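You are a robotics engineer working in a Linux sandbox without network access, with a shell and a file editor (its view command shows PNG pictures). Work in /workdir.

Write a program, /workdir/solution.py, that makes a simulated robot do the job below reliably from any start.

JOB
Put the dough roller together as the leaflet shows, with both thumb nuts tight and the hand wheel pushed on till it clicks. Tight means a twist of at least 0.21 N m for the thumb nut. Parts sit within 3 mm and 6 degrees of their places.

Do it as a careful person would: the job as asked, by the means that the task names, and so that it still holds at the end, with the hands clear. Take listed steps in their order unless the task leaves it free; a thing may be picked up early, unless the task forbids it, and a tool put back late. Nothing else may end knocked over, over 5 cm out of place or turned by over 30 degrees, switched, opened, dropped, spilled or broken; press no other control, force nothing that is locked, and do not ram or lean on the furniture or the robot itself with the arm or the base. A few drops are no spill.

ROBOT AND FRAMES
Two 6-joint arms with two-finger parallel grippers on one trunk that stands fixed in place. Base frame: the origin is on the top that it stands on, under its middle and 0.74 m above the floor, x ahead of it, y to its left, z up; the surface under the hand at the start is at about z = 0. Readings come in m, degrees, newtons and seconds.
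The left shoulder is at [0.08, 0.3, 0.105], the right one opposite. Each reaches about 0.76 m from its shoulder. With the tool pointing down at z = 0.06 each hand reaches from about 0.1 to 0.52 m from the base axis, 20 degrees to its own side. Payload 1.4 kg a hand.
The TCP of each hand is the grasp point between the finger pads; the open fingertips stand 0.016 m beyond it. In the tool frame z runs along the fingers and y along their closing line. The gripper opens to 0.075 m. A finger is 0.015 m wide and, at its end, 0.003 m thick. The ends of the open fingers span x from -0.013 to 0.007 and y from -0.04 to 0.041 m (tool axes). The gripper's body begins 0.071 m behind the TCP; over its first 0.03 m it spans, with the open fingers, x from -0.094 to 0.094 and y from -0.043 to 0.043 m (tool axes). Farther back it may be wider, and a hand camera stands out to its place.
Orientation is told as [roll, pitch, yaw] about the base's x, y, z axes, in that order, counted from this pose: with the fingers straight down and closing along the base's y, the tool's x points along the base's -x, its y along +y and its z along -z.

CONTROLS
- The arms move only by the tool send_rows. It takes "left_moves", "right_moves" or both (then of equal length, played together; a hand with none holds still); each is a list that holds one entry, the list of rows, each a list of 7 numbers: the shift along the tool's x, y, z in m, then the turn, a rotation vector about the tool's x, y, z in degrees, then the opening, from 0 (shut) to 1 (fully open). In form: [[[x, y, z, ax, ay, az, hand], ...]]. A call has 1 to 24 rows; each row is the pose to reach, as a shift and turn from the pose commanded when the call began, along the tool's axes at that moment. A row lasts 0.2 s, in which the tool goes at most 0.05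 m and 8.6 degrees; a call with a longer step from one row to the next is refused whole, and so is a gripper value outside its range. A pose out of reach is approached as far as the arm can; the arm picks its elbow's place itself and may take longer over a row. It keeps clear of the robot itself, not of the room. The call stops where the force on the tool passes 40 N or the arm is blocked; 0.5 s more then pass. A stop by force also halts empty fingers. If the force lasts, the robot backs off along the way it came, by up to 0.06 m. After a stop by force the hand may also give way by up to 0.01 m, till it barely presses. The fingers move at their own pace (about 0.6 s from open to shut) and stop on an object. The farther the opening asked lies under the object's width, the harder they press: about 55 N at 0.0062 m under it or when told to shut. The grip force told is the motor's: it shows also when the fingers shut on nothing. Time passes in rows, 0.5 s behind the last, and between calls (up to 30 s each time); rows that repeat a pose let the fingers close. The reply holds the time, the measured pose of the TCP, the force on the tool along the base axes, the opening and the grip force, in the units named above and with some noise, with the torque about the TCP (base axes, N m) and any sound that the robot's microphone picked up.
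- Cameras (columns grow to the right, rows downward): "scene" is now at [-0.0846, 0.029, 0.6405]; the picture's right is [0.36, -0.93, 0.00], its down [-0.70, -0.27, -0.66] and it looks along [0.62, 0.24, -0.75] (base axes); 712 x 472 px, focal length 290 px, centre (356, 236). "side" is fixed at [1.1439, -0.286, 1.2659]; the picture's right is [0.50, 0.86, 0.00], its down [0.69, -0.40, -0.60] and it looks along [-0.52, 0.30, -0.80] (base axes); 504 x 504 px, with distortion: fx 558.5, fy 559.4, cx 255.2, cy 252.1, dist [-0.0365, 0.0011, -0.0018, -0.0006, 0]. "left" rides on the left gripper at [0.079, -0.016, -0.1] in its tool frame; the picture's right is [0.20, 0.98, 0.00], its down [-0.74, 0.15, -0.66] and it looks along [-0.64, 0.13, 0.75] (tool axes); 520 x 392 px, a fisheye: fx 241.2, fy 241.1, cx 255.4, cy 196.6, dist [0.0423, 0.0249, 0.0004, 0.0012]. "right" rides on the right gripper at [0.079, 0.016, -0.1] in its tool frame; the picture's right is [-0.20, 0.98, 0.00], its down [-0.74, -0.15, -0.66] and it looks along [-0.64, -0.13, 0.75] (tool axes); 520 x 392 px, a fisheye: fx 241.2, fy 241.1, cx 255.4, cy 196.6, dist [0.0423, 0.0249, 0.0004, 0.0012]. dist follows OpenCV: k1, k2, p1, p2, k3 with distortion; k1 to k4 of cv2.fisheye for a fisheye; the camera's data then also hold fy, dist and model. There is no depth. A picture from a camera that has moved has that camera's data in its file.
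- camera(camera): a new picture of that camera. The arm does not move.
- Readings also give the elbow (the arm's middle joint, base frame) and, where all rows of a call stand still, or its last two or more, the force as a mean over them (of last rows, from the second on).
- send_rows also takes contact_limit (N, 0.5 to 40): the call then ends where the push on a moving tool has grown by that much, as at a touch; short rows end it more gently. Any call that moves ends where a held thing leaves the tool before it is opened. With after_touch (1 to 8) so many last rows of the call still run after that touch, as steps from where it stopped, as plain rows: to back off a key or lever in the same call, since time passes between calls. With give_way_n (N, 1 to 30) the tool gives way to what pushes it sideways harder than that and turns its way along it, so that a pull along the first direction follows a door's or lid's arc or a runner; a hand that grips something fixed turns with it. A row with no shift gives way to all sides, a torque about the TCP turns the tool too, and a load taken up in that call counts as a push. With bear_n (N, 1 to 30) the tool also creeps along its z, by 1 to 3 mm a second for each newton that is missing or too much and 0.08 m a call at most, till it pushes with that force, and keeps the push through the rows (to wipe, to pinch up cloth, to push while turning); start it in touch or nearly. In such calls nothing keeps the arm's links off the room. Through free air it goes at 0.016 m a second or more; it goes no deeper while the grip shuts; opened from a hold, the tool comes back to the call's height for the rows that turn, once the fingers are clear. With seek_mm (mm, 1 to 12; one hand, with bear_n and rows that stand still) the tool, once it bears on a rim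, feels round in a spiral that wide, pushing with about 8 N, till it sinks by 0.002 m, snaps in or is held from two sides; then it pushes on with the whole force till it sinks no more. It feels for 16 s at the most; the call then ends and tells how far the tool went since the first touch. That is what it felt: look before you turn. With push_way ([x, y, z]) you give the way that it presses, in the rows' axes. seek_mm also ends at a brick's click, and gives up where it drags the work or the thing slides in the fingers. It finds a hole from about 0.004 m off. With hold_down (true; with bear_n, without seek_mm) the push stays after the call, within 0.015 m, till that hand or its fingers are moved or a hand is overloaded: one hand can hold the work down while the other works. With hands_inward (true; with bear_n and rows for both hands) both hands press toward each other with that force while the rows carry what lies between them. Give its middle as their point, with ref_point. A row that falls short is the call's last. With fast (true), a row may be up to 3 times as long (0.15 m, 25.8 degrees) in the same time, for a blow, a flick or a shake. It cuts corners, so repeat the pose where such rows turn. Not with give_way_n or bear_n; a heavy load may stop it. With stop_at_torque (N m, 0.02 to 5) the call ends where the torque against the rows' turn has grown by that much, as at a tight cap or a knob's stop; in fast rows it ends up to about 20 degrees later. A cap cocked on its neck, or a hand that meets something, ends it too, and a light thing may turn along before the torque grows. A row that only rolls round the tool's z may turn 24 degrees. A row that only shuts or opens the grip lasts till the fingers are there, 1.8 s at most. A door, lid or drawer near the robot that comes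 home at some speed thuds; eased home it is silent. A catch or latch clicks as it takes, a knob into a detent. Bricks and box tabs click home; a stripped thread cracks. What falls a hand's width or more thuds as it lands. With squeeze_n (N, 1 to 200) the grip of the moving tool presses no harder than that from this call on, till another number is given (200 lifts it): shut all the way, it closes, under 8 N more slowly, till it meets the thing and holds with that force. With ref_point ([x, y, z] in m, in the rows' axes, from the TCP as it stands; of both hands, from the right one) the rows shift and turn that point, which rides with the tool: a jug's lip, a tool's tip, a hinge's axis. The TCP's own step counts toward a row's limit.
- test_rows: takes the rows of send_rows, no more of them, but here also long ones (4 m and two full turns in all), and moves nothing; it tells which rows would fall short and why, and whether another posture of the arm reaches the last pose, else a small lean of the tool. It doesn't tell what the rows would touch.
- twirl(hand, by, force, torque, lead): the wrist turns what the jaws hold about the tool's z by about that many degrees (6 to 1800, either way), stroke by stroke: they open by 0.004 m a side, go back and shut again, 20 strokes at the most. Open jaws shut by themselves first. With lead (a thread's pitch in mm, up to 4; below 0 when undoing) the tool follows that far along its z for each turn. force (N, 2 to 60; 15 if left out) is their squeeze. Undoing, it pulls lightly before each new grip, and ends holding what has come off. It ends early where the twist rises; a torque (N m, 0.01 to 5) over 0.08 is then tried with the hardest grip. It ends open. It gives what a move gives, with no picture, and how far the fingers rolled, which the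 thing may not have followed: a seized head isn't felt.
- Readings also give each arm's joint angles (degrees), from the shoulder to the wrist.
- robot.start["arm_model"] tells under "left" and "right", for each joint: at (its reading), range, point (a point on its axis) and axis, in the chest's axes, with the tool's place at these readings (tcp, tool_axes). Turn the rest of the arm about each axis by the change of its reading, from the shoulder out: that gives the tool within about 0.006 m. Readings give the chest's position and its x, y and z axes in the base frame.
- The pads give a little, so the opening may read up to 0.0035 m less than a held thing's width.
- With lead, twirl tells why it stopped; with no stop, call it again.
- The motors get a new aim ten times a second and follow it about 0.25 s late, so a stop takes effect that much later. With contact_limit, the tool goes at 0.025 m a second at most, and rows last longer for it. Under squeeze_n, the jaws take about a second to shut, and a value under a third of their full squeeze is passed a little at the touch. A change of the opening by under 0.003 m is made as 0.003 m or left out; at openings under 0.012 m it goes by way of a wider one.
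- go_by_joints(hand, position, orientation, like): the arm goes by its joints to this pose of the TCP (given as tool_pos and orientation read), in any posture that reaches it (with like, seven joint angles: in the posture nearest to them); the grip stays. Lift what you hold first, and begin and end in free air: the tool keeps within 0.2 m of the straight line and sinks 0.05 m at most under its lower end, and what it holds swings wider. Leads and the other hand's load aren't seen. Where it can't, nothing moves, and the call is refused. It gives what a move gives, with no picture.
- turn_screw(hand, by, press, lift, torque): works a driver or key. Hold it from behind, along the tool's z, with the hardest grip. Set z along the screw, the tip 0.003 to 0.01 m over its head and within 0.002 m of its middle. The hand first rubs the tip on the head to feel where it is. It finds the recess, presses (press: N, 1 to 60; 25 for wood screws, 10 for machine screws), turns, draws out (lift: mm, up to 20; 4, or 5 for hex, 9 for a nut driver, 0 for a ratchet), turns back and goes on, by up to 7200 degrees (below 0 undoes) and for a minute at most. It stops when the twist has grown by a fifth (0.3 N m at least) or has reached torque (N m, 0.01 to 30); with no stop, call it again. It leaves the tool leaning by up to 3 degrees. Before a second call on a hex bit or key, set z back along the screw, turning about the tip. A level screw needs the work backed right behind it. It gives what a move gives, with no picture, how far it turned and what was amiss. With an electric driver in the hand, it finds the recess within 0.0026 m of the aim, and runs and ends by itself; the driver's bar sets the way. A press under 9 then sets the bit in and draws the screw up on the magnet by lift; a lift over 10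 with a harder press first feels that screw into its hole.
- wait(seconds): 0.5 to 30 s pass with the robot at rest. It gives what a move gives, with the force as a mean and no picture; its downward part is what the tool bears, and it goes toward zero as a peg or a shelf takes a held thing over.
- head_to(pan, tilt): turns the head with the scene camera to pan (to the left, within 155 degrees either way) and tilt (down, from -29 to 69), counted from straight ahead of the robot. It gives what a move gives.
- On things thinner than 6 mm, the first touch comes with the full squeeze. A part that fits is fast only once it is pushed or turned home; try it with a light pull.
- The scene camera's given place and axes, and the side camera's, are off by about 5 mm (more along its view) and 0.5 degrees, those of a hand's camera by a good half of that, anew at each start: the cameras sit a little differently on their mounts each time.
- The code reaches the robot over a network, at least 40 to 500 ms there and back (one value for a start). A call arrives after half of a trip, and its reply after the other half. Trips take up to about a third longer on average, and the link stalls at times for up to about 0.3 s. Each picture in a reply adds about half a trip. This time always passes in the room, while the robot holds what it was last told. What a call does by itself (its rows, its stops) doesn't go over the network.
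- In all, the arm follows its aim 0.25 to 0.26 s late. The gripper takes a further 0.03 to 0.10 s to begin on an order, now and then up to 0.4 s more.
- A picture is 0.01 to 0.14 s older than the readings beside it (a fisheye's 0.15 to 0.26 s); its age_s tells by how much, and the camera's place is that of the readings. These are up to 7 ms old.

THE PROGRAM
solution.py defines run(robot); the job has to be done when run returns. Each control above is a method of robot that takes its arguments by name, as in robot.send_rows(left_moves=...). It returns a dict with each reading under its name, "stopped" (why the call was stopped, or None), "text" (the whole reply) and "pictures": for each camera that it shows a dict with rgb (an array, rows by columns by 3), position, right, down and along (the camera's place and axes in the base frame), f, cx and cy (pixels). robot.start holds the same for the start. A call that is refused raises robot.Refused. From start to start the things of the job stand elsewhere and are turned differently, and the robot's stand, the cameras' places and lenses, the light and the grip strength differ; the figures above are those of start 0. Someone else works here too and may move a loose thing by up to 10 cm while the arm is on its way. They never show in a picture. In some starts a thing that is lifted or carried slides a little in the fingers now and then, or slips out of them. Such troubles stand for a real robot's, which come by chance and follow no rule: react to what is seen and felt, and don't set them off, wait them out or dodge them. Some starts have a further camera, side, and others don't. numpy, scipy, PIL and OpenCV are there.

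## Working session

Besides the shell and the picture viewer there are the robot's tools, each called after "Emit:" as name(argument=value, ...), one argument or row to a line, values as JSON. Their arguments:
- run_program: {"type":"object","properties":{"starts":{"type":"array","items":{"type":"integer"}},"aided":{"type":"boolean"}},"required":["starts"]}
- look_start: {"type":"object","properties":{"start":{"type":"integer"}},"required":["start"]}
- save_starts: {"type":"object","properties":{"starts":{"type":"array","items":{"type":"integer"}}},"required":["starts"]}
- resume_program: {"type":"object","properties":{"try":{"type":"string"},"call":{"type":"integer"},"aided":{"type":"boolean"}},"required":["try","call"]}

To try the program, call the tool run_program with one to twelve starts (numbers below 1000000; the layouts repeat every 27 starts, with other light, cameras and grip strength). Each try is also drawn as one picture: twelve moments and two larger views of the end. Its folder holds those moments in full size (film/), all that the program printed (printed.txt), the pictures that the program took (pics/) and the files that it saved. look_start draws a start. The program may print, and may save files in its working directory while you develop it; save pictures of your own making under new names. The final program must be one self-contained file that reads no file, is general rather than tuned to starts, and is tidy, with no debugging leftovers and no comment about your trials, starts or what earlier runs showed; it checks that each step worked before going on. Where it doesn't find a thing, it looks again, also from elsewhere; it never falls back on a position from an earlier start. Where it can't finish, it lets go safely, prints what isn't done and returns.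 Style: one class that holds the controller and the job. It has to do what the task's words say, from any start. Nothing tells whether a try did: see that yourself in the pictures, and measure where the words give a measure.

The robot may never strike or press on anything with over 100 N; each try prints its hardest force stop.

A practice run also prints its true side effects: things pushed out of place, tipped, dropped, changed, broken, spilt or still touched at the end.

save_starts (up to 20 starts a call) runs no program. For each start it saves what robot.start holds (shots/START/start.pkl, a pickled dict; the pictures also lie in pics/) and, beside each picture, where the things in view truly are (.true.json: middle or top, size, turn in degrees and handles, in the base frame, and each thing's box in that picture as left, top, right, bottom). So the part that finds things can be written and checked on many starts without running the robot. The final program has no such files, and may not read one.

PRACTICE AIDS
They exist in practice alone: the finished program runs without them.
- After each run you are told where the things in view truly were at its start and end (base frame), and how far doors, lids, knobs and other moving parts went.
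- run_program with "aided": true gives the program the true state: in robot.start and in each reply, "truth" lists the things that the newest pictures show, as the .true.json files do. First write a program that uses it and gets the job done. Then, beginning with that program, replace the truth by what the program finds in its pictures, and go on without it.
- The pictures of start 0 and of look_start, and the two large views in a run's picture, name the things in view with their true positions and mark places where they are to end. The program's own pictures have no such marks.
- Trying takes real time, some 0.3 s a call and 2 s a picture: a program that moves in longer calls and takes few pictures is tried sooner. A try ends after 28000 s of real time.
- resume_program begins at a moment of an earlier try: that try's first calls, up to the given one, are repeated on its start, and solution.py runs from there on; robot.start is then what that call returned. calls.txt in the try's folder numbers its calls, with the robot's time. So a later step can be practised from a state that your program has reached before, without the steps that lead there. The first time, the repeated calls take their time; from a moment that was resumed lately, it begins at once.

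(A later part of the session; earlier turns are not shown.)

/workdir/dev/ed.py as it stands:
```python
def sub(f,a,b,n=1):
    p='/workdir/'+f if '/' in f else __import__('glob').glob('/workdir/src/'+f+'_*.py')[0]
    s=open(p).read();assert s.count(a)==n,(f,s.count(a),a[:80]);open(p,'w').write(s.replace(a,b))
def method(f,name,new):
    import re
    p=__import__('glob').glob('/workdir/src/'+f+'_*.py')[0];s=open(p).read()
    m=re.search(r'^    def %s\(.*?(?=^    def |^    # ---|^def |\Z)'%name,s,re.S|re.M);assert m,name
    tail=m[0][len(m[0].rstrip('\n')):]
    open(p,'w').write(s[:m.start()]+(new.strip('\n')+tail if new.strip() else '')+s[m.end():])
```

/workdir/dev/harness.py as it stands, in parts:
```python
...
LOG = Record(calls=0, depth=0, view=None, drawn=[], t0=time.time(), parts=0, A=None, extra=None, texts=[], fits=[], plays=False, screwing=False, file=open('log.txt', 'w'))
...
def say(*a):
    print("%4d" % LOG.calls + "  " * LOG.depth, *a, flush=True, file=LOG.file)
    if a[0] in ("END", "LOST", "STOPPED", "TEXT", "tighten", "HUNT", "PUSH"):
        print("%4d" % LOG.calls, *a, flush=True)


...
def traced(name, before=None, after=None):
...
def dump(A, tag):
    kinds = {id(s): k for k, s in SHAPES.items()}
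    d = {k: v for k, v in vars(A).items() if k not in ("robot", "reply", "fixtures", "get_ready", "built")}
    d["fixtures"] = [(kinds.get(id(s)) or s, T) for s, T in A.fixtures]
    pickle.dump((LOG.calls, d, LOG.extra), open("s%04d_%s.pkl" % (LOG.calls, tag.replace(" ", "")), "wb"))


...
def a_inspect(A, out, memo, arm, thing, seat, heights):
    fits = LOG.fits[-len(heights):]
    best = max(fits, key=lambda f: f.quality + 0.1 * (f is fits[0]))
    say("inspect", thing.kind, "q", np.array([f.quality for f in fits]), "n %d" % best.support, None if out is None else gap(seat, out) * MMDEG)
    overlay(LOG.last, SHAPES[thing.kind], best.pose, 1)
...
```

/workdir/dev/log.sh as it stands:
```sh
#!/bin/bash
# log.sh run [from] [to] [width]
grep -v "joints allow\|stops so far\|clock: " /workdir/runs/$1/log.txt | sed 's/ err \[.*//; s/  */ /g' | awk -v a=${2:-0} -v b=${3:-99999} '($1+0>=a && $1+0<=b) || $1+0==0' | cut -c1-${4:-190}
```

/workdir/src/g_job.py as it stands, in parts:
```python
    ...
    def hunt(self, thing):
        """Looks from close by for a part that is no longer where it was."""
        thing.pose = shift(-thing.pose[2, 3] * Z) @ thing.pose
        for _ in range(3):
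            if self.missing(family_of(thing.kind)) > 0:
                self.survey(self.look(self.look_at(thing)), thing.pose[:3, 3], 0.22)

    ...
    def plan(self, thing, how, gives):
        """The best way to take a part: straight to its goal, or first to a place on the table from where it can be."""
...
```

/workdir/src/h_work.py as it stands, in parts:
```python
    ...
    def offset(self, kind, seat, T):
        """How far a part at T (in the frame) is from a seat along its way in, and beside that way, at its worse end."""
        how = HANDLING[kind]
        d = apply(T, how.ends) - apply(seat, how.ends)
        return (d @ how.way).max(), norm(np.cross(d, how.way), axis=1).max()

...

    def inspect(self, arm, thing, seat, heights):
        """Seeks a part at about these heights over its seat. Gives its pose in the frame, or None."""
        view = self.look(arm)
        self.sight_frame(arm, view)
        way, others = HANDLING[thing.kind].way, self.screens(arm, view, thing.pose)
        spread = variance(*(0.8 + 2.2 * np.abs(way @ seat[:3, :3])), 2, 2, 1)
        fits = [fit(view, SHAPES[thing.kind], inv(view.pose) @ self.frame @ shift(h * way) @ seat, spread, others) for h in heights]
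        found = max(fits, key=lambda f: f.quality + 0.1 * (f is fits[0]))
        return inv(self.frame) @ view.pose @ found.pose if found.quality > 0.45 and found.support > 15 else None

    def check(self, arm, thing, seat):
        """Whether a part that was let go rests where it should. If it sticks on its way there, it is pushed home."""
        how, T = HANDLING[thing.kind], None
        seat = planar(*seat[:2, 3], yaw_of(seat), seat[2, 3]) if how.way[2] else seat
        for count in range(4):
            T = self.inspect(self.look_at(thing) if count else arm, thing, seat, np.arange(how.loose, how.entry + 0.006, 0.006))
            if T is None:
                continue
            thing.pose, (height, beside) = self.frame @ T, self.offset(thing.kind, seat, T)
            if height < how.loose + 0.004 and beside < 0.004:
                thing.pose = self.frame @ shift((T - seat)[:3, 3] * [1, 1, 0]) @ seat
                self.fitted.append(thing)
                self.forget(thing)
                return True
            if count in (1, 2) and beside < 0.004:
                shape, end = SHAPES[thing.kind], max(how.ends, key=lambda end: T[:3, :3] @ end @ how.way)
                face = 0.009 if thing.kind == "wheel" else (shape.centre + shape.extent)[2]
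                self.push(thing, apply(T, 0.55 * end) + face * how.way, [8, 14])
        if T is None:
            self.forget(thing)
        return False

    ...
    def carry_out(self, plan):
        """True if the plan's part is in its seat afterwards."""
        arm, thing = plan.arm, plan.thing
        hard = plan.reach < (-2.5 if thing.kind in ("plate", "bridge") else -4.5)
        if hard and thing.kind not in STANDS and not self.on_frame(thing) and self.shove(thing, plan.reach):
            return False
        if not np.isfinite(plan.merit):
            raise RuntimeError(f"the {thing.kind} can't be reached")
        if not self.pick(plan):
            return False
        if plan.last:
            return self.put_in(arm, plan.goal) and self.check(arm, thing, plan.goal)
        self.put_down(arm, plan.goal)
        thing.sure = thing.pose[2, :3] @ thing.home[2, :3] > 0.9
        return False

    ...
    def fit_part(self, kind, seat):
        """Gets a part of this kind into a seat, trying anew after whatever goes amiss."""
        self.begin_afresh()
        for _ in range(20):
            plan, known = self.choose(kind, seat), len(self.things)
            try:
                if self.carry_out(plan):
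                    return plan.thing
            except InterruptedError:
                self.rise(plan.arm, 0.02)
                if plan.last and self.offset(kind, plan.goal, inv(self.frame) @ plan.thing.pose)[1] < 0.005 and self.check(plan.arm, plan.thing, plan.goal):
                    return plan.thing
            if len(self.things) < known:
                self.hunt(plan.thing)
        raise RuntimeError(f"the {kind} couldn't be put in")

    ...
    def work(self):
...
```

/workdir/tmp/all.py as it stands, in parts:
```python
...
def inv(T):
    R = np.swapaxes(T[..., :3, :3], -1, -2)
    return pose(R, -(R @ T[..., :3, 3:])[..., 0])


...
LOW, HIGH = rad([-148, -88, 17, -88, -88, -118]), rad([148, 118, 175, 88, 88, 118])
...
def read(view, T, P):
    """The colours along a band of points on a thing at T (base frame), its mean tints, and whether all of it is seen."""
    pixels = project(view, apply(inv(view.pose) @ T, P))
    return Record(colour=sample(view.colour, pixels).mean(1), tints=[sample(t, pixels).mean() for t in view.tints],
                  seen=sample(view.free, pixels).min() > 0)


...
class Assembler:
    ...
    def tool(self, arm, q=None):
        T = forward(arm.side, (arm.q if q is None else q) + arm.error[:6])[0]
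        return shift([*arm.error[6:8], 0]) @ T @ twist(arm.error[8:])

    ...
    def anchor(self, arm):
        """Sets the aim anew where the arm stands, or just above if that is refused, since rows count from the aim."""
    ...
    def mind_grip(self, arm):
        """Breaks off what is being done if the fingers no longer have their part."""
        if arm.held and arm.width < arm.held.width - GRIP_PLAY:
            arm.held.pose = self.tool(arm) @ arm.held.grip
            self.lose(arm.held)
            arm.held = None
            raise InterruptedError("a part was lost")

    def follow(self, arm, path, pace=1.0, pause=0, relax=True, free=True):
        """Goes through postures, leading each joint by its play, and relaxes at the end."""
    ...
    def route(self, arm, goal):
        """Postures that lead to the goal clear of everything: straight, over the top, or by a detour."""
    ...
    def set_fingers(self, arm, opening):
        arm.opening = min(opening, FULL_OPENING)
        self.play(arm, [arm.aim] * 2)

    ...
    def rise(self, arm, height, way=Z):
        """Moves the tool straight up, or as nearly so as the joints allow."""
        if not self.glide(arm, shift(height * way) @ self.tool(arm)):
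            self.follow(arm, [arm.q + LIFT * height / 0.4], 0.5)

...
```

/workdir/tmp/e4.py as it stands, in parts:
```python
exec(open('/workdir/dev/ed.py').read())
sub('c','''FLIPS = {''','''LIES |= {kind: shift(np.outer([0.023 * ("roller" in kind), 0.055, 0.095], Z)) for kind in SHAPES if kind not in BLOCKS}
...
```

```bash
cd /workdir && cat > tmp/e1.py <<'E'
exec(open('dev/ed.py').read())
sub('h','def inspect(self, arm, thing, seat, heights):','def inspect(self, arm, thing, seat, heights, enough=0.5):')
sub('h','if found.quality > 0.45 and found.support > 15 else None','if found.quality > enough and found.support > 15 else None')
sub('h','''    def check(self, arm, thing, seat):
        """Whether a part that was let go rests where it should. If it sticks on its way there, it is pushed home."""''','''    def check(self, arm, thing, seat, enough):
        """Whether a part is seen well enough to rest where it should. If it sticks on its way there, it is pushed home."""''')
sub('h','np.arange(how.loose, how.entry + 0.006, 0.006))','np.arange(how.loose, how.entry + 0.006, 0.006), enough)')
sub('h','self.check(arm, thing, plan.goal)','self.check(arm, thing, plan.goal, 0.55)')
sub('h','''                if plan.last and self.offset(kind, plan.goal, inv(self.frame) @ plan.thing.pose)[1] < 0.005 and self.check(plan.arm, plan.thing, plan.goal):
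''','''                over_seat = plan.last and self.offset(kind, plan.goal, inv(self.frame) @ plan.thing.pose)[1] < 0.005
                if over_seat and self.check(plan.arm, plan.thing, plan.goal, 0.68):
''')
E
python3 tmp/e1.py; cat dev/harness.py | head -120; ls runs/033_start63/s08*
```

```text
# ================= dev harness
import pickle, base64, time, traceback, functools
np.set_printoptions(suppress=True, linewidth=200, precision=2)
MMDEG = np.array([1e3] * 3 + [180 / np.pi] * 3)
LOG = Record(calls=0, depth=0, view=None, drawn=[], t0=time.time(), parts=0, A=None, extra=None, texts=[], fits=[], plays=False, screwing=False, file=open('log.txt', 'w'))
COLS = [(0, 255, 0), (0, 255, 255), (255, 0, 255), (255, 255, 0)]


def say(*a):
    print("%4d" % LOG.calls + "  " * LOG.depth, *a, flush=True, file=LOG.file)
    if a[0] in ("END", "LOST", "STOPPED", "TEXT", "tighten", "HUNT", "PUSH"):
        print("%4d" % LOG.calls, *a, flush=True)


class Counted:
    def __init__(self, robot):
        self.r, self.start, self.Refused = robot, robot.start, robot.Refused

    def __getattr__(self, name):
        def call(**k):
            out = getattr(self.r, name)(**k)
            LOG.calls += 1
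            if out.get("clock", 0) > CAP:
                raise KeyboardInterrupt
            if out.get("stopped"):
                say("STOPPED", name, out["stopped"])
            if "out of reach" in out.get("text", ""):
                say("REACH", [l for l in out["text"].splitlines() if "out of reach" in l])
            for l in out.get("text", "").splitlines():
                if l.strip() and "joints allow" not in l and "out of reach" not in l and not l.startswith(("clock", "left_", "right_", "chest", "head pan", "stops so far", "hardest press")) and name != "camera" and not l.startswith("stopped"):
                    say("TEXT", name, l[:200])
                    LOG.texts.append(l)
            return out
        return call


def overlay(view, shape, T, col):
    if LOG.view is not view.rgb:
        LOG.view, LOG.im = view.rgb, cv2.resize(view.rgb, None, fx=2, fy=2, interpolation=cv2.INTER_CUBIC)
    P = edges_in(view, shape, T)[0]
    if len(P):
        for u in (project(view, apply(T, P)) + .5) * 2 - .5:
            cv2.circle(LOG.im, (int(round(u[0])), int(round(u[1]))), 0, COLS[col], -1)
    cv2.imwrite("o%04d.jpg" % LOG.calls, (LOG.im[::-1, ::-1] if view.fisheye else LOG.im)[..., ::-1], [1, 88])


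def traced(name, before=None, after=None):
    f = getattr(Assembler, name)

    def g(self, *a, **k):
        memo = before(self, *a, **k) if before else None
        LOG.depth += 1
        try:
            out = f(self, *a, **k)
        finally:
            LOG.depth -= 1
        if after:
            after(self, out, memo, *a, **k)
        return out
    setattr(Assembler, name, g)


def dump(A, tag):
    kinds = {id(s): k for k, s in SHAPES.items()}
    d = {k: v for k, v in vars(A).items() if k not in ("robot", "reply", "fixtures", "get_ready", "built")}
    d["fixtures"] = [(kinds.get(id(s)) or s, T) for s, T in A.fixtures]
    pickle.dump((LOG.calls, d, LOG.extra), open("s%04d_%s.pkl" % (LOG.calls, tag.replace(" ", "")), "wb"))


_fit = fit
def fit(*a, **k):
    LOG.fit = _fit(*a, **k)
    LOG.fits = LOG.fits[-30:] + [LOG.fit]
    return LOG.fit


_seek = seek
def seek(*a, **k):
    LOG.fit = _seek(*a, **k)
    return LOG.fit


def force(A, arm):
    return "F %s w %.1f" % (np.round(A.reply[arm.name + "_ft_force"], 0), arm.width * 1e3)


def a_sight(A, out, memo, arm, view, shape, T, doubt, enough):
    kind = next((k for k, s in SHAPES.items() if s is shape), "built")
    say("sight", arm.name, kind, "q %.2f n %d" % (LOG.fit.quality, LOG.fit.support), None if out is None else gap(T, out) * MMDEG,
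        "err", np.degrees(arm.error[:6]), arm.error[6:8] * 1e3, arm.error[8:] * MMDEG)
    overlay(view, shape, inv(view.pose) @ (T if out is None else out), 2 * (out is None))


def a_held(A, out, memo, arm, view):
    say("held", "q %.2f n %d" % (LOG.fit.quality, LOG.fit.support), gap(memo, arm.held.grip) * MMDEG)
    overlay(Record(**vars(view) | {"free": view.whole}), SHAPES[arm.held.kind], inv(arm.mount) @ arm.held.grip, 1)


DATA, DOWN4 = [], pose(DOWN)
def a_play(A, out, memo, arm, *a, **k):
    DATA.append((LOG.calls, arm.side, arm.held and arm.held.kind, arm.held and arm.held.grip, memo, arm.q, arm.aim, A.reply[arm.name + "_ft_force"], A.reply[arm.name + "_torque"]))
    if LOG.plays:
        say("step", "yaw %.1f" % np.degrees(yaw_of(A.tool(arm) @ DOWN4)), force(A, arm), A.reply[arm.name + "_grip_force"], A.reply[arm.name + "_torque"], np.degrees(arm.aim - arm.q))
traced("play", lambda A, arm, *a, **k: arm.q, a_play)


def a_follow(A, out, memo, arm, path, *a, **k):
    if VERBOSE:
        say("follow", arm.name, len(path), "moved", np.degrees(path[-1] - memo), "miss", np.degrees(arm.q - path[-1]), force(A, arm))


def b_part(A, kind, seat):
    LOG.extra = None
    dump(A, kind)
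    if LOG.parts >= PARTS:
        raise KeyboardInterrupt
    LOG.parts += 1
    say("=====", kind, seat[:3, 3] * 1e3, "clock", A.reply["clock"], "real %.0f" % (time.time() - LOG.t0))
runs/033_start63/s0848_tighten.pkl
runs/033_start63/s0872_plate.pkl
runs/033_start63/s0878_put.pkl
runs/033_start63/s0886_plate.pkl
```

```bash
cd /workdir && sed -n '120,260p' dev/harness.py; cat dev/build.py
```

```text
    say("=====", kind, seat[:3, 3] * 1e3, "clock", A.reply["clock"], "real %.0f" % (time.time() - LOG.t0))


def b_pick(A, p):
    say("pick", p.arm.name, p.thing.kind, "at", p.thing.pose[:3, 3] * 1e3, "yaw %.0f" % np.degrees(yaw_of(p.thing.pose)), "merit %.2f" % p.merit,
        "z", p.grasp[:3, 2], "up", p.thing.pose[2, :3], "stop", None if p.last else (p.goal[:2, 3], p.goal[2, :3]))


def b_put(A, arm, seat):
    LOG.extra = (arm.name, seat)
    dump(A, "put")
    say("put_in")


def a_down(A, out, memo, arm, seat):
    say("let_down", out, "at", gap(A.frame @ seat, A.tool(arm) @ arm.held.grip) * MMDEG if arm.held else None, force(A, arm))


traced("sight", None, a_sight)
traced("sight_held", lambda A, arm, view: arm.held.grip, a_held)
traced("follow", lambda A, arm, *a, **k: arm.q, a_follow)
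traced("fit_part", b_part)
traced("pick", b_pick, lambda A, out, m, p: say("picked", out, force(A, p.arm)))
traced("put_in", b_put, lambda A, out, m, *a: say("put", out))
def b_inspect(A, *a):
    LOG.fits = []
def a_inspect(A, out, memo, arm, thing, seat, heights):
    fits = LOG.fits[-len(heights):]
    best = max(fits, key=lambda f: f.quality + 0.1 * (f is fits[0]))
    say("inspect", thing.kind, "q", np.array([f.quality for f in fits]), "n %d" % best.support, None if out is None else gap(seat, out) * MMDEG)
    overlay(LOG.last, SHAPES[thing.kind], best.pose, 1)
traced("inspect", b_inspect, a_inspect)
traced("hand_view", None, lambda A, out, *a: setattr(LOG, "last", out))
traced("wiggle", lambda A, arm, seat, h: say("wiggle from", gap(A.frame @ seat, A.tool(arm) @ arm.held.grip) * MMDEG, force(A, arm)))
traced("check", None, lambda A, out, m, *a: say("check", out))
traced("shove", lambda A, t, r: say("shove", t.pose[:2, 3] * 1e3), lambda A, out, m, *a: say("pulled", out))
traced("travel", None, lambda A, out, m, arm, goal: out or say("TRAVEL FAILED", np.degrees(goal), np.degrees(arm.q)))
traced("put_down", lambda A, *a: say("put_down"))
traced("let_go", lambda A, *a: say("let_go"))
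traced("let_down", lambda A, arm, seat: say("let_down from", gap(A.frame @ seat, A.tool(arm) @ arm.held.grip) * MMDEG), a_down)
traced("trim", lambda A, arm, T, point, *a: gap(A.tool(arm) @ shift(point), T @ shift(point)) * MMDEG,
       lambda A, out, m, arm, T, point, *a: say("trim", out, m, "->", gap(A.tool(arm) @ shift(point), T @ shift(point)) * MMDEG))
traced("route", None, lambda A, out, m, arm, goal: say("route", arm.name, len(out), "to", np.degrees(goal).round(0)))
traced("survey", lambda A, *a, **k: len(A.things), lambda A, out, n, *a, **k: n != len(A.things) and say("known", " ".join("%s(%d,%d)" % (t.kind[:5], *t.pose[:2, 3] * 1e3) for t in A.things)))
traced("search", lambda A, kinds: say("search", kinds[:2]), lambda A, out, m, kinds: say("missing", {k: A.missing([k]) for k in kinds if A.missing([k])}))
traced("find_tins", None, lambda A, *a: say("tins", [(T[:2, 3] * 1e3).round() for s, T in A.fixtures if s is SHAPES["tin"]]))
traced("mind_grip", lambda A, arm: arm.held and arm.width < arm.held.width - GRIP_PLAY and say("LOST", arm.held.kind, "w %.1f" % (arm.width * 1e3), "at", A.tool(arm)[:3, 3] * 1e3))
traced("look_at", lambda A, t: say("look_at", t.kind, t.pose[:3, 3] * 1e3))
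traced("hunt", lambda A, t: say("HUNT", t.kind, t.pose[:3, 3] * 1e3))
traced("push", lambda A, t, p, f: say("PUSH", t.kind, p * 1e3))
traced("confirm", None, lambda A, out, m, arm, t: say("confirm", out, t.kind, t.sure, t.pose[:3, 3] * 1e3, "up", t.pose[2, :3]))
traced("choose", lambda A, *a: time.process_time(), lambda A, out, m, *a: say("chose merit %.1f reach %.1f in %.1f s" % (out.merit, out.reach, time.process_time() - m)))
traced("stroke", None, lambda A, out, m, arm, nut: say("stroke", arm.name, len(out) * STROKE_STEP, out[0][:3, 2] if len(out) else None))
traced("tighten", lambda A, *a: (dump(A, "tighten"), setattr(LOG, "plays", True)), lambda A, out, m, *a: (say("tighten", out), setattr(LOG, "plays", False)))
traced("press", lambda A, arm, f: A.tool(arm), lambda A, out, m, arm, f: say("press", f, "moved", gap(m, A.tool(arm)) * MMDEG, A.snapped))
traced("relax", lambda A, arm: LOG.screwing and say("turned", force(A, arm), A.reply[arm.name + "_grip_force"], A.reply[arm.name + "_torque"], np.degrees(arm.aim - arm.q)))
traced("screw", lambda A, *a: (dump(A, "screw"), setattr(LOG, "screwing", True)), lambda A, *a: setattr(LOG, "screwing", False))
traced("push_on", lambda A, *a: dump(A, "push"))

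_fit_part, _screw, _push = Assembler.fit_part, Assembler.screw, Assembler.push_on
SEEN = {}
def d_fit_part(A, kind, seat):
    n = SEEN[kind] = SEEN.get(kind, -1) + 1
    done = [t for t in A.fitted if t.kind == kind]
    if n < len(done):
        return done[n]
    if A.only is None or kind.split()[0] in A.only:
        return _fit_part(A, kind, seat)
    return Record(pose=shift(-5 * Z), done=True)
def d_after(f):
    def g(A, thing, seat):
        global TWIST
        if thing is not None and not getattr(thing, "done", False):
            if A.only and "strip" in A.only and SEEN["nut"] == 1:
                TWIST = 1.2
            f(A, thing, seat)
            thing.done = True
    return g
Assembler.fit_part, Assembler.screw, Assembler.push_on = d_fit_part, d_after(_screw), d_after(_push)


def run(robot):
    A = LOG.A = Assembler(Counted(robot))
    A.only = None
    if ONLY and "left_tool_pos" in robot.start:
        here = np.r_[robot.start["left_tool_pos"], robot.start["right_tool_pos"]]
        key = min(ONLY, key=lambda k: norm(here - k))
        A.only = ONLY[key] if norm(here - key) < 0.002 else None
        say("only", A.only)
    try:
        if RESUME:
            LOG.calls, d, extra = pickle.loads(base64.b64decode(RESUME))
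            d["fixtures"] = [(SHAPES[s] if isinstance(s, str) else s, T) for s, T in d["fixtures"]]
            vars(A).update(d)
            A.get_ready = lambda: None
            if "left_tool_pos" in robot.start:
                A.take(robot.start)
            else:
                A.take(A.robot.wait(seconds=0.5))
            script(A, extra)
        else:
            A.work()
    except KeyboardInterrupt:
        say("dev stop")
    except Exception:
        traceback.print_exc(file=__import__("sys").stdout)
    LOG.extra = None
    dump(A, "end")
    pickle.dump(DATA, open("data.pkl", "wb"))
    say("END fitted", len(A.fitted), "clock", A.reply["clock"], "real %.0f" % (time.time() - LOG.t0))


def script(A, extra):
    if extra:
        arm = next(a for a in A.arms if a.name == extra[0])
        thing = arm.held
        A.put_in(arm, extra[1]) and A.check(arm, thing, extra[1])
    A.work()
"""python3 dev/build.py [parts=N] [resume=state.pkl] [script=file] [v=1] | final"""
import sys,glob,base64
o=dict(a.split('=') for a in sys.argv[1:] if '=' in a)
s=''.join(open(f).read() for f in sorted(glob.glob('/workdir/src/*.py')))
if 'final' not in sys.argv:
    s+=open('/workdir/dev/harness.py').read()
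    s+='\nPARTS, VERBOSE, RESUME = %s, %s, %r\n'%(o.get('parts',99),o.get('v',0),base64.b64encode(open(glob.glob(o['resume'])[0],'rb').read()).decode() if 'resume' in o else None)
    import pickle
    only={}
    for item in o.get('only','').split(';'):
        if item:
            st,kinds=item.split(':');d=pickle.load(open(f'/workdir/shots/{st}/start.pkl','rb'))
            only[tuple(round(v,3) for v in d['left_tool_pos']+d['right_tool_pos'])]=kinds.split(',')
    s+='ONLY = %r\nCAP = %s\n'%(only,o.get('cap',2400))
    if 'script' in o: s+=open(o['script']).read()
compile(s,'s','exec');open('/workdir/solution.py','w').write(s)
```

```bash
cd /workdir && cat > tmp/e1.py <<'E'
exec(open('dev/ed.py').read())
sub('dev/harness.py','def a_inspect(A, out, memo, arm, thing, seat, heights):','def a_inspect(A, out, memo, arm, thing, seat, heights, *a):')
sub('dev/harness.py','A.check(arm, thing, extra[1])','A.check(arm, thing, extra[1], 0.55)')
E
python3 tmp/e1.py; python3 dev/build.py cap=3600 parts=1 'resume=runs/033_start63/s0872*'
```

```text
(no output)
```

Emit:
resume_program(
  try="033_start63",
  call=872,
)

```text
start 63: the program ran to its end; ended at 2131 s after 26 calls; force stops 0; side effects: none; picture: runs/034_start63/film.png
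truly, at the start (base frame, m): 
truly, at the end (base frame, m): bronze bush middle [0.419, 0.06, 0.06], turned 95.0 degrees; bronze bush middle [0.4, 0.289, 0.127], turned 94.0 degrees; gap block middle [0.419, 0.06, 0.094], turned -85.0 degrees; bronze bush middle [0.401, 0.289, 0.06], turned -85.0 degrees; bronze bush middle [0.419, 0.06, 0.127], turned -85.0 degrees; gap block middle [0.4, 0.289, 0.094], turned -85.0 degrees; long roller middle [0.411, 0.167, 0.069], turned 5.0 degrees; short roller middle [0.409, 0.178, 0.116], turned 5.0 degrees; top bridge middle [0.41, 0.175, 0.149], turned -85.0 degrees; feed board middle [0.477, 0.181, 0.084], turned -85.0 degrees; feed board middle [0.613, -0.077, 0.006], turned 19.0 degrees; thumb nut middle [0.428, 0.292, 0.155], turned -58.0 degrees; thumb nut middle [0.447, 0.063, 0.155], turned 77.0 degrees; hand wheel middle [0.462, -0.19, 0.052], turned -165.0 degrees; dough roller leaflet middle [0.625, 0.415, 0.133], turned -87.0 degrees; roller rest middle [0.299, 0.464, 0.011], turned -67.0 degrees
```

```bash
cd /workdir && cat > tmp/s_lost.py <<'E'

def script(A, extra):
    arm = next(a for a in A.arms if a.name == extra[0])
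    thing = arm.held
    for a in A.arms: A.anchor(a)
    try:
        A.mind_grip(arm)
    except InterruptedError:
        A.rise(arm, 0.02)
        if not (A.offset(thing.kind, extra[1], inv(A.frame) @ thing.pose)[1] < 0.005 and A.check(arm, thing, extra[1], 0.68)):
            A.hunt(thing)
    A.work()
E
python3 dev/build.py cap=3600 parts=1 'resume=runs/033_start63/s0878*' script=tmp/s_lost.py
```

```text
(no output)
```

Emit:
resume_program(
  try="033_start63",
  call=880,
)

```text
start 63: the program ran to its end; ended at 2289 s after 63 calls; force stops 0; side effects: none; picture: runs/035_start63/film.png
truly, at the start (base frame, m): 
truly, at the end (base frame, m): bronze bush middle [0.4, 0.289, 0.127], turned 94.0 degrees; gap block middle [0.419, 0.06, 0.094], turned -85.0 degrees; bronze bush middle [0.401, 0.289, 0.06], turned -85.0 degrees; bronze bush middle [0.419, 0.06, 0.127], turned -85.0 degrees; gap block middle [0.4, 0.289, 0.094], turned -85.0 degrees; long roller middle [0.411, 0.167, 0.069], turned 5.0 degrees; short roller middle [0.409, 0.178, 0.116], turned 5.0 degrees; top bridge middle [0.41, 0.175, 0.149], turned -85.0 degrees; feed board middle [0.541, 0.197, 0.024], turned -80.0 degrees; feed board middle [0.477, 0.181, 0.084], turned 95.0 degrees; thumb nut middle [0.428, 0.292, 0.155], turned -58.0 degrees; thumb nut middle [0.447, 0.063, 0.155], turned 77.0 degrees; hand wheel middle [0.462, -0.19, 0.052], turned -165.0 degrees; dough roller leaflet middle [0.626, 0.415, 0.133], turned -86.0 degrees; roller rest middle [0.299, 0.464, 0.011], turned -67.0 degrees; wheel rest middle [0.455, -0.171, 0.014], turned -75.0 degrees
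 883 HUNT plate [366.95 -19.34  -0.09]
```

```bash
cd /workdir && dev/log.sh 035_start63 870 960 | cut -c1-200 | head -60; ls runs/035_start63/ runs/035_start63/pics | grep -v json | tr '\n' ' '
```

```text
 880 ===== plate [67.9 0. 77.8] clock 2102.8 real 55
 880 chose merit -4.6 reach -0.4 in 2.4 s
 880 pick left plate at [366.95 -19.34 -0.09] yaw -85 merit -4.56 z [ 0. 0.42 -0.91] up [0. 0. 1.] stop None
 880 route left 3 to [-52. 27. 85. 55. 20. -55.]
 883 sight left plate q 0.05 n 12 None
 883 confirm False plate True [366.95 -19.34 -0.09] up [0. 0. 1.]
 883 picked False F [-2. 1. -2.] w 70.6
 883 HUNT plate [366.95 -19.34 -0.09]
 883 look_at plate [366.95 -19.34 0. ]
 883 route left 3 to [100. 20. 62. 80. 0. 0.]
 885 route right 2 to [ 24. 8. 126. -0. 25. 85.]
 888 look_at plate [366.95 -19.34 0. ]
 888 route right 2 to [31. 21. 88. 69. 2. 91.]
 890 look_at plate [366.95 -19.34 0. ]
 890 route right 2 to [-100. 20. 62. 80. 0. 0.]
 892 route left 2 to [-49. 41. 57. 68. -14. 38.]
 895 chose merit -6.8 reach -0.4 in 2.3 s
 895 pick right plate at [626.59 -80.7 0. ] yaw -71 merit -6.77 z [ 0. 0.5 -0.87] up [0. 0. 1.] stop (array([0.24, 0.18]), array([0., 0., 1.]))
 895 route left 2 to [100. 20. 62. 80. 0. 0.]
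 897 route right 2 to [22. 54. 40. 52. -0. 2.]
 900 sight right plate q 0.89 n 213 [-3.82 2.01 -1.03 0.1 -0.08 0.36]
 900 confirm True plate True [622.77 -78.69 -1.03] up [-0. 0. 1.]
 901 trim False [ 1.07 0.59 3.89 0.36 -0.68 -0.24] -> [ 1.07 0.59 3.89 0.36 -0.68 -0.24]
 902 trim False [ 2.44 1.35 -1.53 0.28 -0.91 0.26] -> [ 2.44 1.35 -1.53 0.28 -0.91 0.26]
 904 picked True F [ 1. 0. -1.] w 53.5
 904 put_down
 904 route right 3 to [ 68. 31. 84. 35. 12. -20.]
 907 held q 0.72 n 194 [-0.97 -0.24 -0.74 -0.4 0.01 -0.94]
 909 let_go
 912 chose merit -4.8 reach -0.2 in 1.7 s
 912 pick left plate at [242.42 187.1 0. ] yaw 0 merit -4.82 z [ 0. -0.42 -0.91] up [0. 0. 1.] stop None
 912 route right 2 to [-100. 20. 62. 80. 0. 0.]
 914 route left 3 to [-18. -20. 135. 57. -24. 69.]
 917 sight left plate q 0.71 n 80 [ 2.89 -4.63 -0.32 -0.37 0.01 0.05]
 917 confirm True plate True [245.31 182.46 -0.32] up [-0. -0.01 1. ]
 918 trim False [ 1.51 -2.18 4.37 -0.07 -0.31 -0.31] -> [ 1.51 -2.18 4.37 -0.07 -0.31 -0.31]
 920 trim True [ 2.4 -2.62 -1.19 -0.35 -1.22 -0.38] -> [-0.29 -1.37 -0.92 -0.25 -0.76 -0.5 ]
 922 picked True F [-1. 0. -1.] w 53.8
 922 put_in
 922 route left 3 to [ -8. 33. 61. 81. -25. 75.]
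 924 held q 0.62 n 174 [-1.25 -0.13 0.09 0.61 -0.01 1.5 ]
 924 sight left built q 0.82 n 275 [ 0. -0. -0. -0. -0. -0.]
 925 trim True [-2.06 1.33 -5.31 -0.01 -1.24 1.53] -> [-0.06 -0.16 -0.99 -0.57 -2.76 -0.01]
 926 held q 0.63 n 173 [-0.01 -0. -0.02 0.02 0.02 0.02]
 926 sight left built q 0.80 n 438 [ 0. -0. -0. 0. 0. -0.]
 929 trim True [ 0.26 -0.72 -1.11 -0.59 -2.8 0.06] -> [ 0.36 -0.71 -0.99 -0.9 -2.75 0.11]
 930 held q 0.63 n 172 [-0.04 0.01 0.06 -0.04 -0.01 -0. ]
 930 sight left built q 0.78 n 359 [-0. -0. 0. 0. 0. -0.]
 932 trim True [-0.03 -0.98 -0.86 -0.86 -2.67 -0.02] -> [ 0.01 -0.04 -1.22 -0.45 -2.7 0.03]
 933 held q 0.63 n 173 [ 0.03 0. -0.02 0.04 0.01 -0.03]
 933 sight left built q 0.82 n 447 [ 0. -0. -0. 0. 0. -0.]
 933 trim False [ 0.21 -0.24 -1.49 -0.4 -2.72 0.03] -> [ 0.21 -0.24 -1.49 -0.4 -2.72 0.03]
 933 let_down from [-0.02 0.21 18.69 0.27 1.91 -0.02]
 935 held q 0.65 n 181 [-0.16 -0.05 -0.15 0.09 -0.38 -0.05]
 935 sight left built q 0.85 n 285 [-0. 0.01 -0.01 -0. -0. 0. ]
 935 let_down True at [ 0.11 -0.56 2.3 -0.09 4.22 -0.02] F [-2. -0. -1.] w 53.8
 935 let_go
 940 put True
 941 sight left built q 0.77 n 517 [ 0. 0. 0. 0. -0. -0.]
 941 inspect plate q [0.83 0.53 0.32] n 229 [-0.17 -0.46 -2.21 -0.95 0.29 0.21]
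runs/035_start63/: calls.txt data.pkl film film.png log.txt o0883.jpg o0900.jpg o0907.jpg o0917.jpg o0924.jpg o0926.jpg o0930.jpg o0933.jpg o0935.jpg o0941.jpg pics printed.txt s0880_plate.pkl s0922_put.pkl s0941_end.pkl s0941_plate.pkl solution.py  runs/035_start63/pics: 1003_left.png 1006_left.png 1008_left.png 1014_left.png 955_left.png 960_right.png 962_right.png 967_left.png 973_right.png 980_right.png 990_left.png 997_left.png 999_left.png 
```

```bash
cd /workdir && cat > dev/s_drop.py <<'E'

# dev only: opens the fingers in mid-carry, to exercise the recovery; nuts aren't screwed, no wheel
DROP = Record(armed=False, left=0, rng=None, odds={"bearing": .45, "block": .45, "cap": .45, "bridge": 1, "plate": 1})
def b_fit(A, kind, seat):
    if DROP.rng is None:
        DROP.rng = np.random.default_rng(int(abs(A.robot.start["left_tool_pos"][0]) * 1e4 + abs(A.robot.start["right_tool_pos"][1]) * 1e7))
    if kind == "wheel":
        raise KeyboardInterrupt
    DROP.armed = DROP.rng.random() < DROP.odds.get(kind, 0)
traced("fit_part", b_fit)
Assembler.screw = lambda A, thing, seat: None
_follow = Assembler.follow
_travel = Assembler.travel
def d_travel(A, arm, goal):
    if DROP.armed and arm.held:
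        DROP.armed = False
        other = A.arms[arm is A.arms[0]]
        path = [arm.q] + A.route(arm, np.clip(goal, LOW, HIGH))
        u = DROP.rng.uniform(0.25, 1.1) * (len(path) - 1)
        k = min(int(u), len(path) - 2)
        A.follow(arm, path[1:k + 1] + [path[k] + min(u - k, 1) * (path[k + 1] - path[k])], pause=1)
        held, arm.held = arm.held, None
        A.set_fingers(arm, held.width + 0.006)
        arm.held = held
        LOG.extra = (arm.name, np.eye(4))
        say("TEXT", "DROP", held.kind, (A.tool(arm) @ held.grip)[:3, 3] * 1e3, "in frame", (inv(A.frame) @ A.tool(arm) @ held.grip)[:3, 3] * 1e3)
        dump(A, "drop")
        A.set_fingers(arm, 0)
    return _travel(A, arm, goal)
Assembler.travel = d_travel
E
python3 dev/build.py cap=3600 script=dev/s_drop.py
```

```text
(no output)
```

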